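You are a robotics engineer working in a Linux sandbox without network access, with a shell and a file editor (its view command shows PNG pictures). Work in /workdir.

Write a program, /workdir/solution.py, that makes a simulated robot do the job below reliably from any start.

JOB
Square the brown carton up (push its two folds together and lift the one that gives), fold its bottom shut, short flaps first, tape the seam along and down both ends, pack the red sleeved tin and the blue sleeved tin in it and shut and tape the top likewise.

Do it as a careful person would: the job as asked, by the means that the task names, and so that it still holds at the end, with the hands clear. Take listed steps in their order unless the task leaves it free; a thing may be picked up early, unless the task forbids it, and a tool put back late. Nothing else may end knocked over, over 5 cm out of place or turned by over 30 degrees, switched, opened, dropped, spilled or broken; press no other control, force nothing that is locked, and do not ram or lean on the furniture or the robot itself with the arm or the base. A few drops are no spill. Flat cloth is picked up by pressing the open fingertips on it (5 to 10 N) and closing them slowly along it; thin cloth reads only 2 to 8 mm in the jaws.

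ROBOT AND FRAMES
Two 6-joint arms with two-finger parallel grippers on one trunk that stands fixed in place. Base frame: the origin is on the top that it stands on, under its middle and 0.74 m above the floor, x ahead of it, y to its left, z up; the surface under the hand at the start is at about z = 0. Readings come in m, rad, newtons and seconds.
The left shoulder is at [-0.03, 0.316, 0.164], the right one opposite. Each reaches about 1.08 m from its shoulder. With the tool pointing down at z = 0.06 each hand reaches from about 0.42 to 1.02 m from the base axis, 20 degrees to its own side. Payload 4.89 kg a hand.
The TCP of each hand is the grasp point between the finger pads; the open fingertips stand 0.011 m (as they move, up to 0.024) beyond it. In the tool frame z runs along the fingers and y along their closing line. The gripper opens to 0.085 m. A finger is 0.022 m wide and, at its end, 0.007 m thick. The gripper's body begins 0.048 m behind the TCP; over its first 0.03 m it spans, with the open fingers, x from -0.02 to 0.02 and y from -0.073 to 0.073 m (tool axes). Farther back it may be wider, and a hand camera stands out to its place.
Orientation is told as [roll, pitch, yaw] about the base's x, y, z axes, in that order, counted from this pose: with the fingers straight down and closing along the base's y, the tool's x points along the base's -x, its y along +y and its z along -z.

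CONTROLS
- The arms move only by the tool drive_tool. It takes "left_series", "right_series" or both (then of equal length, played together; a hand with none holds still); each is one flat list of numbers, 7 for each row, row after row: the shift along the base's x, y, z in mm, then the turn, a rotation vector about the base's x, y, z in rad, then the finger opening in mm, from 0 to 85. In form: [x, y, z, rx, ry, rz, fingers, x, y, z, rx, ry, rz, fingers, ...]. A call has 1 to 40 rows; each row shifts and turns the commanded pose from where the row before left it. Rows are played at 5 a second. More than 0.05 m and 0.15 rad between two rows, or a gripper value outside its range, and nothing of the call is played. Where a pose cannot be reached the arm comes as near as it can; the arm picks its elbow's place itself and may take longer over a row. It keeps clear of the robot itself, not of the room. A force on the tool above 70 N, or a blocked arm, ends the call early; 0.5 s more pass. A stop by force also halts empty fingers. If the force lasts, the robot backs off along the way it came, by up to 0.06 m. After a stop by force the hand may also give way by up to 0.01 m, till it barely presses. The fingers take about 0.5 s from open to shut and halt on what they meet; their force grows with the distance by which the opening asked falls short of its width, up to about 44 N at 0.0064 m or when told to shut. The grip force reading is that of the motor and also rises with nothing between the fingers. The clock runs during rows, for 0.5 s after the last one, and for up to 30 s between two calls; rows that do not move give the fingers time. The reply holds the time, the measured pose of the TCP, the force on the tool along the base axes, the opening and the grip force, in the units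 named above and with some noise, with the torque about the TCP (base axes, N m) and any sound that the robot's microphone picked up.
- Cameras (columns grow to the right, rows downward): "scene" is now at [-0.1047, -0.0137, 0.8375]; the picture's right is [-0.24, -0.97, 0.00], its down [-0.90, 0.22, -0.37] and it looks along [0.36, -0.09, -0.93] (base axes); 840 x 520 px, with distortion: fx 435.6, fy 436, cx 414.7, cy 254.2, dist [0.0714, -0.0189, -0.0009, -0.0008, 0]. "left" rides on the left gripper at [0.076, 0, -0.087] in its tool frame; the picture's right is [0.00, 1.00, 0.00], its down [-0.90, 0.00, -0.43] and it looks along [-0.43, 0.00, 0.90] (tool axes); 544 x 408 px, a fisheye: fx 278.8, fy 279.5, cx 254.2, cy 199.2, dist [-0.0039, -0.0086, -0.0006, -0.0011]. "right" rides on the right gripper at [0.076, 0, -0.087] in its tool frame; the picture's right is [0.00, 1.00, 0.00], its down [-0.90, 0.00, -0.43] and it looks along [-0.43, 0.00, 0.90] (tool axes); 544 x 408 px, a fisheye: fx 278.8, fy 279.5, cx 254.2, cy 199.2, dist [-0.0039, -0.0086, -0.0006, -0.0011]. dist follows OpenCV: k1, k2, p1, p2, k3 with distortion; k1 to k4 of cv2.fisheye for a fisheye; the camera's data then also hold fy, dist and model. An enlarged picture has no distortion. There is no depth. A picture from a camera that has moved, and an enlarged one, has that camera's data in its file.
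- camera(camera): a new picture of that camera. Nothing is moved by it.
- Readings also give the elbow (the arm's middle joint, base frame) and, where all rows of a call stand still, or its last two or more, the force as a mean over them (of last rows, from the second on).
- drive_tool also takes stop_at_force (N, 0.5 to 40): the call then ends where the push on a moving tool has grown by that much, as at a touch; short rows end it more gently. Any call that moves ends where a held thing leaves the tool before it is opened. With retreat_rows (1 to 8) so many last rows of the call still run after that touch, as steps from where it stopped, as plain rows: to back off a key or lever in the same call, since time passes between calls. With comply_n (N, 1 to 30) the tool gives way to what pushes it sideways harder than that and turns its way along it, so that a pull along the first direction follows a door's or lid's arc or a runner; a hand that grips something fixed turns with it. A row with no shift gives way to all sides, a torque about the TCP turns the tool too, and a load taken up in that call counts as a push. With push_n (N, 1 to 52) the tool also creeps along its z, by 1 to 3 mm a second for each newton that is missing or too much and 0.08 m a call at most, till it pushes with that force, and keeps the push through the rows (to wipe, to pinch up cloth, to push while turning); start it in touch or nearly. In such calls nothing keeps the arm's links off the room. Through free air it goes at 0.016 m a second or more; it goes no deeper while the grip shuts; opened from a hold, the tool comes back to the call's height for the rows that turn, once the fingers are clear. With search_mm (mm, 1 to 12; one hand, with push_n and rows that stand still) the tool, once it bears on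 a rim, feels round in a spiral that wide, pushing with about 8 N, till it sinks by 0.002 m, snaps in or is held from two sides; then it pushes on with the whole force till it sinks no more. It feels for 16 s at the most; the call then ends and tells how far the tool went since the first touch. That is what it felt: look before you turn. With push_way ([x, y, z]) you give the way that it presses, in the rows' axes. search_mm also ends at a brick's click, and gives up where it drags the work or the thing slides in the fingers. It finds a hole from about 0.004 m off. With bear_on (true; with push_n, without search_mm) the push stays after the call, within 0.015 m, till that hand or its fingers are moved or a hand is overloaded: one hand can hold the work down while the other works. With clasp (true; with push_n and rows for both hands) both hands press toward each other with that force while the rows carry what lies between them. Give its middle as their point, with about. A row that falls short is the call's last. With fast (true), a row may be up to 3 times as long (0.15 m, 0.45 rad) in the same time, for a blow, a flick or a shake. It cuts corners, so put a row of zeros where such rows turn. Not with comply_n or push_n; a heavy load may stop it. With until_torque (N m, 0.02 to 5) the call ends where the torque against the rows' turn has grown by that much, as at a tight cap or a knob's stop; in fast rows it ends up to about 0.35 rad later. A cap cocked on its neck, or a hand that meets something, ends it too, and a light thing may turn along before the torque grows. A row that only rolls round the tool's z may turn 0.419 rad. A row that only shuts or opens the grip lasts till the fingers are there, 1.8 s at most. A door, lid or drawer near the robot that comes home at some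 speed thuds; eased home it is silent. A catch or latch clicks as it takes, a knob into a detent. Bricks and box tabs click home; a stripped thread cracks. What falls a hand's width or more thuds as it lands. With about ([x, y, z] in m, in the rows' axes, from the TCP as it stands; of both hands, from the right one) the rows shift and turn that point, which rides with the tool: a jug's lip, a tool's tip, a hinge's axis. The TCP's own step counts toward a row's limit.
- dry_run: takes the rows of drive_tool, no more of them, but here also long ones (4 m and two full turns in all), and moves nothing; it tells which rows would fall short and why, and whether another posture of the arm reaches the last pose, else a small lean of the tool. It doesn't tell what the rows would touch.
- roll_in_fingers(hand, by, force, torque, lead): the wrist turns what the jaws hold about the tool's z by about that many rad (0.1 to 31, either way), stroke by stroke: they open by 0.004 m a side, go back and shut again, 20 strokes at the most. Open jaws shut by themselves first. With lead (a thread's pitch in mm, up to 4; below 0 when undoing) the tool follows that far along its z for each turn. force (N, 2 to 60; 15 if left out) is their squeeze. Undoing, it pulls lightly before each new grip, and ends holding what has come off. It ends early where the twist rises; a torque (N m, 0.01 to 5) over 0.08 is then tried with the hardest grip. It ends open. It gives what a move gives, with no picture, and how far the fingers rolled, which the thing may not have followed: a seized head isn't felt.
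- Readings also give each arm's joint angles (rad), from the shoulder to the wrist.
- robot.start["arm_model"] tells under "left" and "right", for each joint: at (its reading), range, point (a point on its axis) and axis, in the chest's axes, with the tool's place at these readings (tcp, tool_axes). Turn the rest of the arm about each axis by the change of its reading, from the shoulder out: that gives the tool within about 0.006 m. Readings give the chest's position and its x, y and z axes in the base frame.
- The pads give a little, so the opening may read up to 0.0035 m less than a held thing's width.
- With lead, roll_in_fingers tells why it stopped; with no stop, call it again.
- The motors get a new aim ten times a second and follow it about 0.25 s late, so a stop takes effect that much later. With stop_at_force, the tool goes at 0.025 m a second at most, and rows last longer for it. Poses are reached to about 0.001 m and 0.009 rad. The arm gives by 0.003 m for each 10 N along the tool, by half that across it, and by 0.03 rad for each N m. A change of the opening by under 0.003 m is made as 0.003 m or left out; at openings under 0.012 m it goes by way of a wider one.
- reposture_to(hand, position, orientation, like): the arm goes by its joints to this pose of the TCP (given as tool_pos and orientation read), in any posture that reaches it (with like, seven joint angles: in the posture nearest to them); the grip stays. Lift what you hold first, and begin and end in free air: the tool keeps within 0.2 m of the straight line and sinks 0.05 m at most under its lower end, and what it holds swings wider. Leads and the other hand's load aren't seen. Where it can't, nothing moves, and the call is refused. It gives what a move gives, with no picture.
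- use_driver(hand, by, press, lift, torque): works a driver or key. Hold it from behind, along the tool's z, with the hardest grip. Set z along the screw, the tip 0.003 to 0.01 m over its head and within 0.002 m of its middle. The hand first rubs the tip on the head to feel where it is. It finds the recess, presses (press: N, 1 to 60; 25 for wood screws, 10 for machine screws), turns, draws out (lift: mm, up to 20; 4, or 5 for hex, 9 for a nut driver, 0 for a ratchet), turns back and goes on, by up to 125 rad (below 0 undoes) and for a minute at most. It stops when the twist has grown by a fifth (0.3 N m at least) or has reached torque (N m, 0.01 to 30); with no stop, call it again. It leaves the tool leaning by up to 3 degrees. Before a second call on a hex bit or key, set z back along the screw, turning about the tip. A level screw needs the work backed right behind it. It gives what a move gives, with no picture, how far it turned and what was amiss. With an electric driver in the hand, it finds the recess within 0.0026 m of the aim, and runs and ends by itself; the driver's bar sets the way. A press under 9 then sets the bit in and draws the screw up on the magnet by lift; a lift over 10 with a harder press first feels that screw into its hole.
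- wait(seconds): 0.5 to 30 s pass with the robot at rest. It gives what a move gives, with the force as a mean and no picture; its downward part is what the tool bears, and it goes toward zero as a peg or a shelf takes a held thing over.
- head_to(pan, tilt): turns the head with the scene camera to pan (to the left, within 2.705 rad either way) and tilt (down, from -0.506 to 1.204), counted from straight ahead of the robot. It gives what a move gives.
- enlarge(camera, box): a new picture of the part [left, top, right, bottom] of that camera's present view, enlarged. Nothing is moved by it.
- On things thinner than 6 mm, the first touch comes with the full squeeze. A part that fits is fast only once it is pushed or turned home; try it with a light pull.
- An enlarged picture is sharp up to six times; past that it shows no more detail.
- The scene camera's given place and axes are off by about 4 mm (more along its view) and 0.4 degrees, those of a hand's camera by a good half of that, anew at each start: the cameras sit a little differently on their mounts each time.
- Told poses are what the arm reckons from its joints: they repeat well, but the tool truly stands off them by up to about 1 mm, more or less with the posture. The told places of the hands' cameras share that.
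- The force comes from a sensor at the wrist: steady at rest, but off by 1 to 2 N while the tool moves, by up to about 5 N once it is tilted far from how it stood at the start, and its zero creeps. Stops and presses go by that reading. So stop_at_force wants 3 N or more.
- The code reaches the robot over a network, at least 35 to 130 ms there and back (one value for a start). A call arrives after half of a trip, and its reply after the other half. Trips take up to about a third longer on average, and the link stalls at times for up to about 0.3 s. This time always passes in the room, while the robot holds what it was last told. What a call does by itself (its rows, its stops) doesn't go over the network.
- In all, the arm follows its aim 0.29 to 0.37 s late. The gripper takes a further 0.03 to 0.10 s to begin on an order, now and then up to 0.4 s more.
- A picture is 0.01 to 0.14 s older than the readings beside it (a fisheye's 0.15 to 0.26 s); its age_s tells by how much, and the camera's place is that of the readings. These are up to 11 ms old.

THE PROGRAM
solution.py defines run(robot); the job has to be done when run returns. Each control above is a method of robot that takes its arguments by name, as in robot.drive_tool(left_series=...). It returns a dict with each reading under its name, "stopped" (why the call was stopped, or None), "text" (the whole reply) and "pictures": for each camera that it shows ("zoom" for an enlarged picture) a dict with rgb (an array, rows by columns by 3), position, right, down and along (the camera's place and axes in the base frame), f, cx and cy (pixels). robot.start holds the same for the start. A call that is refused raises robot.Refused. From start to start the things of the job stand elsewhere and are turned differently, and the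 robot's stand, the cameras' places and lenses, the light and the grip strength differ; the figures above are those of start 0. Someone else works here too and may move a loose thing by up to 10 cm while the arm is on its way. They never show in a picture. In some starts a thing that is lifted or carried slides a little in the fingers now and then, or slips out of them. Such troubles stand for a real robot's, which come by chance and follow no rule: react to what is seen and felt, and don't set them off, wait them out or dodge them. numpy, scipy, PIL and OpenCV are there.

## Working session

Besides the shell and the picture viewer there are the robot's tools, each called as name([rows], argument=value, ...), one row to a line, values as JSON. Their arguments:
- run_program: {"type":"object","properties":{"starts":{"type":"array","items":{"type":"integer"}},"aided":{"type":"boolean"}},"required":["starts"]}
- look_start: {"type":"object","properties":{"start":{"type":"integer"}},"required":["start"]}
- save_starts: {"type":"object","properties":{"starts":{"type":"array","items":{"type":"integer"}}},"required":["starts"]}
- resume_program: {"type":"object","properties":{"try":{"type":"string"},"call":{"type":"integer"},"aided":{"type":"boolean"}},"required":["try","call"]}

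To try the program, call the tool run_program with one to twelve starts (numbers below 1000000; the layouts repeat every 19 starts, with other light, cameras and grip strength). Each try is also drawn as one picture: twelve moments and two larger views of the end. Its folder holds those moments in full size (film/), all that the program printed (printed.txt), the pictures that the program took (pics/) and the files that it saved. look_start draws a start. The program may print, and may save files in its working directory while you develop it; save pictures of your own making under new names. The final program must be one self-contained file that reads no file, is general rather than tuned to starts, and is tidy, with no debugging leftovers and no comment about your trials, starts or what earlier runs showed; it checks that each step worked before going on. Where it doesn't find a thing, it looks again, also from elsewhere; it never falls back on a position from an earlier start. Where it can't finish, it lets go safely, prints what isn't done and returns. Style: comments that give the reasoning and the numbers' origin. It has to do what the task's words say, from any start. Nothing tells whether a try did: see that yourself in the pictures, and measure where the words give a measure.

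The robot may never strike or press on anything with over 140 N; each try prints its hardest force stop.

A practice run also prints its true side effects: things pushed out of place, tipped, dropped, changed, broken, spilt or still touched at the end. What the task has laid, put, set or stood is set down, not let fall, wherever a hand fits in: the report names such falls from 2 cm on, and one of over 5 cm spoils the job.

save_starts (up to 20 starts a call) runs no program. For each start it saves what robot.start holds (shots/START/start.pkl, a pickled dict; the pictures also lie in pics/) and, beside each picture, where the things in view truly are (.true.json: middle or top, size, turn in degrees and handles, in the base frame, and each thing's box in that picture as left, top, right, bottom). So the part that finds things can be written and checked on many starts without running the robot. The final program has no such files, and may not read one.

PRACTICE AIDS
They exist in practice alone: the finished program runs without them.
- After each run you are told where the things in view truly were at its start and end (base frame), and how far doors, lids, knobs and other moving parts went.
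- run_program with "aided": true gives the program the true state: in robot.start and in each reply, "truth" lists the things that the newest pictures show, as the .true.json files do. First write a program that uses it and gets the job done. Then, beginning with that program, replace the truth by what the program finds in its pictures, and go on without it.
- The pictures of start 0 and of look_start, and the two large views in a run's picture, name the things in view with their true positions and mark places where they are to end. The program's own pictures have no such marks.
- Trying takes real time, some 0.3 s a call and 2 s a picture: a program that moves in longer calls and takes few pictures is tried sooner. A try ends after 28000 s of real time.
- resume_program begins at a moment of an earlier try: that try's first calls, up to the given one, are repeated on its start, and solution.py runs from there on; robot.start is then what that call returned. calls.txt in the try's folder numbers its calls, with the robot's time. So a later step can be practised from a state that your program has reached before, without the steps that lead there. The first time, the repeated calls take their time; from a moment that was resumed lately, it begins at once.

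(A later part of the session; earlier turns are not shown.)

```bash
cd /workdir; sed -n 290,563p src/d_see.py; cat dev/build.py
```

```text
OUTLINES = {"gun": gun_outline(), "red tin": TinOutline(RED), "blue tin": TinOutline(BLUE / 1.5), "carton": carton_outline()}
MAP_POINTS = np.insert(MAP_LOW + MAP_STEP * np.moveaxis(np.indices(MAP_SHAPE), 0, -1), 2, 0, -1)


def table_colour(colours, seen):
    """The wood's colour: the median of all that is brownish between the arms, or else anywhere."""
    is_wood = (seen > 0.95) & (colours @ BLUE < -0.2)
    is_near_by = is_wood & (norm(MAP_POINTS - [0.3, -0.1, 0]) < 0.6)
    return np.median(colours[next(part for part in (is_near_by, is_wood, seen >= 0) if part.any())], 0)


def is_plain(picture, frames):
    """At which poses the flat carton would cover one colour. Card varies by 0.2 or less, shadows included, and clutter by 0.4 or more."""
    face = footprint(FIXED_FOLD + 0.02, GIVING_FOLD - 0.02, FLAT_HALF_WIDTH - 0.02, 0.04)[:, :3]
    colours, seen = picture.sample(apply(frames, face), 0.003)
    weights = (seen > 0.95) / ((seen > 0.95).sum(1, keepdims=True) + 1e-9)
    mean = (weights[..., None] * colours).sum(1, keepdims=True)
    return (weights * norm((colours - mean) @ CONTRAST.T)).sum(1) < 0.3


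def find(picture, name, near=None):
    """The best pose for a loose thing anywhere in a picture, or within 20 cm of a pose, and its score."""
    outline = OUTLINES[name]
    height = {"gun": HUB[2], "carton": SLIT[2]}.get(name, 2 * TIN[2])
    points = MAP_POINTS + height * Z
    colours, seen = picture.sample(points, 0.001)
    if name == "carton":   # a slit is much darker than the plain brown card on both sides of it
        closed = cv2.morphologyEx(colours, cv2.MORPH_CLOSE, np.ones((3, 3)))
        plain = cv2.morphologyEx(closed, cv2.MORPH_GRADIENT, np.ones((7, 7))).max(-1) < 0.3
        clue = (closed - colours) @ LIGHT * plain * (norm((closed - table_colour(colours, seen)) @ CONTRAST.T) < 0.6)
        pivots, yaws, width, least = (SLIT, SLIT * [1, -1, 1]), range(0, 360, 2), 0.005, 0.1
    else:
        clue = cv2.blur((colours - table_colour(colours, seen)) @ (BLUE / 1.5 if name == "blue tin" else RED) * seen, (7, 7))
        pivots, yaws = ([HUB], range(0, 360, 5)) if name == "gun" else ([height * Z], range(0, 180, 10))
        width, least = 0.006, 0.35
    possible = (seen > 0.95) & (points[..., 0] < 0.62) & (near is None or norm(MAP_POINTS - near[:3, 3]) < 0.2)
    clue = np.where(possible, clue, 0).ravel()
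    order = np.argsort(-clue)[:400]
    return outline.search(picture, points.reshape(-1, 3)[order[clue[order] > least]], pivots, yaws, width, is_plain if name == "carton" else None)


def without_gun(picture, name, places):
    """The gun's red hub can pass for the red tin, so it is masked for that."""
    if name != "red tin" or "gun" not in places:
        return picture
    picture = copy(picture)
    picture.hide([[*apply(places["gun"], HUB), 0.04]])
    return picture


def find_again(picture, name, places):
    """The place and score of a loose thing that is probably where it was, but may have been moved."""
    picture, old = without_gun(picture, name, places), places[name]
    near = OUTLINES[name].refine(picture, old, 0.004, (0.012, 5))
    far = near if near[1] > PLAIN else find(picture, name, old)
    if picture.model == "fisheye":
        is_credible = far[1] > FAINT
    else:   # from afar and half hidden, a tin also fits when turned on the spot
        is_credible = far[1] > FOUND + 0.03 and (name not in TINS or apart(far[0], old)[0] > 0.03)
    place, score = far if is_credible and far[1] > near[1] + 0.03 else near
    return place @ on_table(0, 0, 180 * (name in TINS and place[:3, 0] @ old[:3, 0] < 0)), score


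def find_leaflets(picture):
    outline, found = leaflet_outline(), []
    points = MAP_POINTS[(MAP_POINTS[..., 0] > 0.3) & (MAP_POINTS[..., 0] < 0.62)].reshape(-1, MAP_SHAPE[1], 3)[:, ::3].reshape(-1, 3)
    for _ in range(2):
        place, score = outline.search(picture, points, [0 * Z], range(-16, 17, 4), 0.006)
        found += [place] * int(score > FOUND)
        points = points[np.abs(points[:, 1] - place[1, 3]) > 2 * LEAFLET_HALF_WIDTH]
    return found


def covered(picture, points, blocks):
    """Which of the points lie behind one of the blocks in a picture, or within 14 mm of that."""
    mask = np.zeros(picture.image.shape[:2], np.uint8)
    for frame, half in blocks:
        hull = cv2.convexHull(picture.project(apply(frame, np.array(list(product((1, -1), repeat=3))) * (half + [0.014, 0.014, 0]))))
        cv2.fillConvexPoly(mask, np.rint(hull).astype(np.int32), 1)
    return cv2.remap(mask, picture.project(points), None, cv2.INTER_NEAREST) > 0


def strange_cells(picture, places, leaflets):
    """The map cells that show anything but bare table and the loose things at these places, and those seen at all."""
    colours, seen = picture.sample(MAP_POINTS, 0.002)
    wood, loose = table_colour(colours, seen), [block for name, place in places.items() for block in blocks_of(name, place)]
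    # Shadows change the wood's lightness softly and its hue hardly; things differ in hue or have sharp edges.
    sharp = cv2.morphologyEx((colours @ LIGHT).astype(np.float32), cv2.MORPH_GRADIENT, np.ones((3, 3)))
    strange = (np.abs((colours - wood) @ BLUE) > 0.25) | ((colours - wood) @ RED > 0.25) | (sharp > 0.4)
    # The gun's handle, which is off the table, casts a sharp and reddish one, though.
    shaded = np.min([block_distance(MAP_POINTS, *block) for block in blocks_of("gun", places["gun"])], 0) < 0.06
    # A bare tin mirrors the table in its sides, so at the back of the bench, where the camera sees much of the
    # sides, anything grey and over 5 cm wide is taken for the top of one.
    tops = MAP_POINTS + 2 * TIN[2] * Z
    top_colours, top_seen = picture.sample(tops, 0.004)
    grey = ((top_colours - wood) @ BLUE > 0.2) & (top_seen > 0.95) & ~covered(picture, tops, loose + list(map(leaflet_block, leaflets)))
    metal = cv2.morphologyEx(grey.astype(np.uint8), cv2.MORPH_OPEN, cv2.getStructuringElement(cv2.MORPH_ELLIPSE, (11, 11))) > 0
    strange &= (seen > 0.95) & ~covered(picture, MAP_POINTS, loose)
    return (strange | metal & (MAP_POINTS[..., 0] > 0.42)) & ~shaded, seen > 0.95


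def clutter_map(pictures, places, leaflets):
    """Each map cell's distance from anything but bare table and the loose things."""
    strange, seen = np.any([strange_cells(picture, places, leaflets) for picture in pictures], 0)
    strange = cv2.morphologyEx(strange.astype(np.uint8), cv2.MORPH_OPEN, np.ones((2, 2)))
    _, labels, stats, _ = cv2.connectedComponentsWithStats(strange)
    strange = (stats[:, cv2.CC_STAT_AREA] > 12)[labels] & (labels > 0)   # smaller specks are knots in the wood
    strange = cv2.morphologyEx(strange.astype(np.uint8), cv2.MORPH_CLOSE, np.ones((7, 7))) > 0   # wooden parts look like table
    nearest = distance_transform_edt(~seen, return_distances=False, return_indices=True)
    return distance_transform_edt(~strange[tuple(nearest)]) * MAP_STEP   # what is hidden is taken to be like its surroundings


POST_BALLS = np.array([[*a + (b - a) * share, radius] for a, b, radius in zip(POST_FROM, POST_TO, POST_RADII)
                       for share in sweep(0, 0.6, 0.03)])   # its top is out of the scene camera's view
# The caps' outlines from the head, with the arms folded back, measured at a height of 0.22 m.
CAPS, CAP_RADII = np.array([[0.0574, 0.4147, 0.22], [0.0574, -0.4167, 0.22]]), np.array([0.059, 0.0535, 0])
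# A loose thing's outline scores about 0.55 on it, and below 0.42 elsewhere. FAINT will do where it is expected.
FAINT, FOUND, SURE, PLAIN = UNSEEN + 0.04, 0.42, 0.46, 0.52
BOX_FOUND, BOX_PLAIN = 0.5, 0.62    # the box's scores about 0.7, and mostly under 0.6 where only some edges are met
HEAD_TURNS = (-0.15, 1.2), (-0.7, 1.06), (0.4, 1.2)   # pan and tilt: to the table between the arms, to its right and to its left


class Eyes:
    """Takes pictures and finds the things in them."""

    def __init__(self, cell):
        self.cell, self.robot = cell, cell.robot
        self.mount = np.eye(4)   # the scene camera's true pose in its told one
        self.turns = HEAD_TURNS  # the first shows where the work is done
        self.turned = self.overview = None
        self.doubted = {}        # the place at which a thing was missed at the last check

    def clear_view(self, view=0):
        self.cell.fold_back(*self.cell.arms)
        if self.turned != self.turns[view]:
            self.turned = pan, tilt = self.turns[view]
            self.robot.head_to(pan=pan, tilt=tilt)

    def scene_picture(self, data):
        return Picture(data, np.vstack([POST_BALLS, *[arm.balls() + [0, 0, 0, 0.012] for arm in self.cell.arms]]), self.mount)

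    def glance(self):
        """A picture past the arms, wherever they are."""
        return self.scene_picture(self.robot.camera(camera="scene")["pictures"]["scene"])

    def look(self, view=0):
        self.clear_view(view)
        picture = self.glance()
        if view == 0:
            self.overview = picture
        return picture

    def calibrate(self):
        """Correct the scene camera by the blue caps on the arms' bases; untold, it is off by 1 cm on the table."""
        self.clear_view()
        picture = Picture(self.robot.camera(camera="scene")["pictures"]["scene"], NO_LOAD)
        points, outward = circle(0 * Z, 1, 16)
        outline = Outline((any_step, (points * CAP_RADII, outward)))
        caps = [outline.refine(picture, pose(cap), 0.004, (0.024, 0)) for cap in CAPS]
        if min(score for _, score in caps) > FOUND:
            true, shown = ((np.array(points) - picture.position) @ picture.rotation for points in (CAPS, [cap[:3, 3] for cap, _ in caps]))
            # The least turn and shift, weighed by their told spreads, that bring both caps within half a millimetre.
            error = least_squares(lambda error: [*np.cross(unit(Rotation.from_rotvec(error[:3]).apply(shown)), true - error[3:]).ravel() / 0.0005,
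                                                 *error / [0.007, 0.007, 0.007, 0.004, 0.004, 0.008]], np.zeros(6)).x
            self.mount = pose(error[3:], Rotation.from_rotvec(error[:3]).as_matrix())

    def close_up(self, middle, radius):
        """An enlarged part of the scene camera's view."""
        self.clear_view()
        whole = self.overview
        centre, half = whole.project(middle), radius * whole.focal[0] / norm(middle - whole.position)
        size = whole.image.shape[1::-1]
        box = np.clip([centre - half, centre + half], 0, size).ravel()
        return self.scene_picture(self.robot.enlarge(camera="scene", box=[int(edge) for edge in box])["pictures"]["zoom"])

    def hand_picture(self, arm):
        self.cell.wait(0.5)   # its pictures are up to 0.26 s old
        fingers = [[*apply(arm.tool, [0, side * (arm.width / 2 + out), along]), radius] for side in (1, -1)
                   for out, along, radius in ((0.004, 0.01, 0.014), (0.008, -0.008, 0.016), (0.016, -0.03, 0.022), (-0.02, -0.068, 0.025))]
        hiding = np.vstack([fingers, POST_BALLS, self.cell.other(arm).balls()])
        return Picture(self.robot.camera(camera=arm.side)["pictures"][arm.side], hiding)

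    def views(self):
        """Pictures of the table from ever other places."""
        yield from map(self.look, range(len(self.turns)))
        left, right = self.cell.arms
        for arm, x, y in ((left, 0.54, -0.03), (right, 0.4, -0.45), (right, 0.3, -0.7), (left, 0.2, 0.08), (left, 0.4, 0.25)):
            with suppress(Trouble):
                self.cell.travel(arm, pose([x, y, 0.36], TOOL_DOWN))
                yield self.hand_picture(arm)

    def find_things(self, names, known):
        """The places of loose things, and the pictures that it took. `known` are the places of others."""
        places, scores, pictures = {}, dict.fromkeys(sorted(names, key=lambda name: name != "gun"), FOUND), []
        for picture in self.views():
            pictures.append(picture)
            for name in scores:
                place, score = find(without_gun(picture, name, {**known, **places}), name) if scores[name] < SURE else (None, 0)
                if score > scores[name]:
                    places[name], scores[name] = place, score
            if min(scores.values()) > SURE:
                break
        if len(places) < len(names):
            raise Trouble("could not find the " + " and the ".join(sorted(set(names) - set(places))))
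        return places, pictures

    def survey(self):
        """Find the loose things, and note all else on the bench as things to keep clear of."""
        cell = self.cell
        # Until the bench has been seen, the hands keep above the leaflets' height and go no farther ahead.
        cell.drive({arm: [raised(arm.aim, max(0, 0.42 - arm.aim[2, 3]))] for arm in cell.arms})
        cell.blocks["bench"] = [(pose([0.8, 0, 0]), np.array([0.5, 2, 0.3])),
                                (pose(X * (max(arm.tool[0, 3] for arm in cell.arms) + 0.25)), np.array([0.1, 2, 2]))]
        self.calibrate()
        places, pictures = self.find_things(list(OUTLINES), {})
        if places["carton"][1, 3] < SHOULDER[1]:   # the job lies beyond the right arm, at the edge of the first view
            self.turns = sorted(HEAD_TURNS)
            places, more = self.find_things(list(OUTLINES), {})
            pictures += more
        pictures = [picture for picture in pictures if picture.model != "fisheye"]
        leaflets = [place for picture in pictures for place in find_leaflets(picture)]
        cell.clutter = clutter_map(pictures, places, leaflets)
        if leaflets:   # their stands are 17 cm deep, so the wall is no nearer than that behind them
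            wall = pose(X * (max(place[0, 3] for place in leaflets) + 0.27)), np.array([0.1, 2, 2])
            cell.blocks["bench"] = [wall, *map(leaflet_block, leaflets)]
        return places

    def check(self, name, place, is_gone):
        """Stop if a look past or from a hand misses a thing; but not twice running at a place that a clear view has confirmed."""
        before = self.doubted.pop(name, None)
        if (before is None or apart(before, place)[0] > 0.012) and is_gone():
            self.doubted[name] = place
            raise Trouble(f"the {name} is not where it was")

    def loose_thing(self, name, places, arm):
        """Where a thing is that a hand is lined up on; someone may have moved it meanwhile."""
        place, score = find_again(self.hand_picture(arm), name, places)
        self.check(name, places[name], lambda: score < FAINT)
        return places[name] if score < FAINT or is_near(place, places[name], 0.007, 3.5) else place   # that is this camera's own error

    def grip_on_gun(self, arm, grip):
        """The tool's pose in the frame of the gun that it holds, which may have pivoted and slid between the pads."""
        picture, pads = self.hand_picture(arm), pose(arm.tool[:3, 3], axes(arm.tool[:3, 1], arm.tool[:3, 0]))
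        near, far = (OUTLINES["gun"].refine(picture, arm.tool @ inverse(grip), 0.003, reach, pads) for reach in ((0.003, 4), (0.024, 16)))
        gun, score = far if far[1] > near[1] + 0.04 else near
        if score < FOUND:
            raise Trouble("the gun does not show in the fingers")
        return inverse(gun) @ arm.tool

    def flat_carton(self, place):
        """Where exactly the flat carton is, which was seen at this place."""
        return OUTLINES["carton"].refine(self.close_up(apply(place, FLAT_MIDDLE * X), 0.26), place, 0.004, (0.008, 2))[0]

    def box(self, picture, shapes):
        """Where the box is and what shape it has, from this picture or else from others; and a close-up of it."""
        for picture in chain([picture], self.views()):
            box, score = find_box(picture, shapes, self.cell.clutter)
            if score > BOX_FOUND:
                picture = self.close_up(box.frame[:3, 3], 0.22)
                # Card against card shows little, so it takes the close-up to tell which flaps are folded.
                box = best_fit(picture, [box.but(folded=folded) for folded in {shape.folded for shape in shapes}])[0]
                return fit_box(picture, fit_shape(picture, box))[0], picture
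        raise Trouble("could not find the box")

    def tins_in(self, box, arm):
        """The tins whose sleeves show on the floor of the box, to a hand above it."""
        points = footprint(-INNER[0] + 0.01, INNER[0] - 0.01, INNER[1] - 0.01, 0.004)[:, :3] + Z * 2 * TIN[2]
        colours, seen = self.hand_picture(arm).sample(apply(box.ground(), points), 0.002)
        colours = colours[seen > 0.95] - np.median(colours[seen > 0.95], 0)
        # A sleeve's top is a sixth of that area; a third of one will do.
        return {name for name, colour in zip(TINS, (RED, BLUE / 1.5)) if (colours @ colour > 0.5).sum() > len(points) / 18}

# build.py final | dev [RUN STEP] [last=N] [extra.py] : solution.py from src (dev: with logging; RUN STEP: resume state)
import sys,pickle,glob,base64,zlib,os
R=lambda f: open('/workdir/'+f).read()
src=''.join(R('src/'+f) for f in sorted(os.listdir('/workdir/src')) if f.endswith('.py'))
if sys.argv[1]=='dev':
    src+=R('dev/spy.py'); a=sys.argv[2:]
    for x in a:
        if x.startswith('last='): src+='LAST=%s\n'%x[5:]
        if x.endswith('.py'): src+=open(x).read()
    upto=[int(x[5:]) for x in a if x.startswith('call=')]
    a=[x for x in a if '=' not in x and not x.endswith('.py')]
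    if a:
        run=sorted(glob.glob('/workdir/runs/%s*'%a[0]))[-1]; b=open(run+'/state%02d.pkl'%int(a[1]),'rb').read()
        src+='STATE=%r\n'%base64.b64encode(zlib.compress(b)).decode()
        class U(pickle.Unpickler):
            def find_class(s,m,n): return type(n,(),{}) if not m.startswith(('numpy','builtins')) else super().find_class(m,n)
        import io; n=U(io.BytesIO(b)).load()[1]; rep={}
        if upto:
            g=open(run+'/replies.pkl','rb')
            while True:
                try: k,name,r=pickle.load(g)
                except EOFError: break
                if n<k<=upto[0]: rep[k]=(name,r)
        src+='REPLIES=%r\n'%base64.b64encode(zlib.compress(pickle.dumps(rep))).decode()
        print('resume',os.path.basename(run),'call',(upto or [n])[0])
open('/workdir/solution.py','w').write(src); compile(src,'solution.py','exec')
```

```bash
cd /workdir; cp -r src /tmp/src_100; python dev/build.py final; wc -l solution.py; python -m pyflakes solution.py 2>&1 | head; grep -n "open(\|pickle\|truth\|TODO\|debug" solution.py
```

```text
2566 solution.py
python3.13: No module named pyflakes
2050:                self.open(arm, min(arm.width + 0.016, OPEN))
2085:    def open(self, arm, opening):
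2092:        self.open(arm, JAWS[name] if name == "gun" else arm.width + 0.016)
2485:        self.open(worker, worker.width + 0.008)
```

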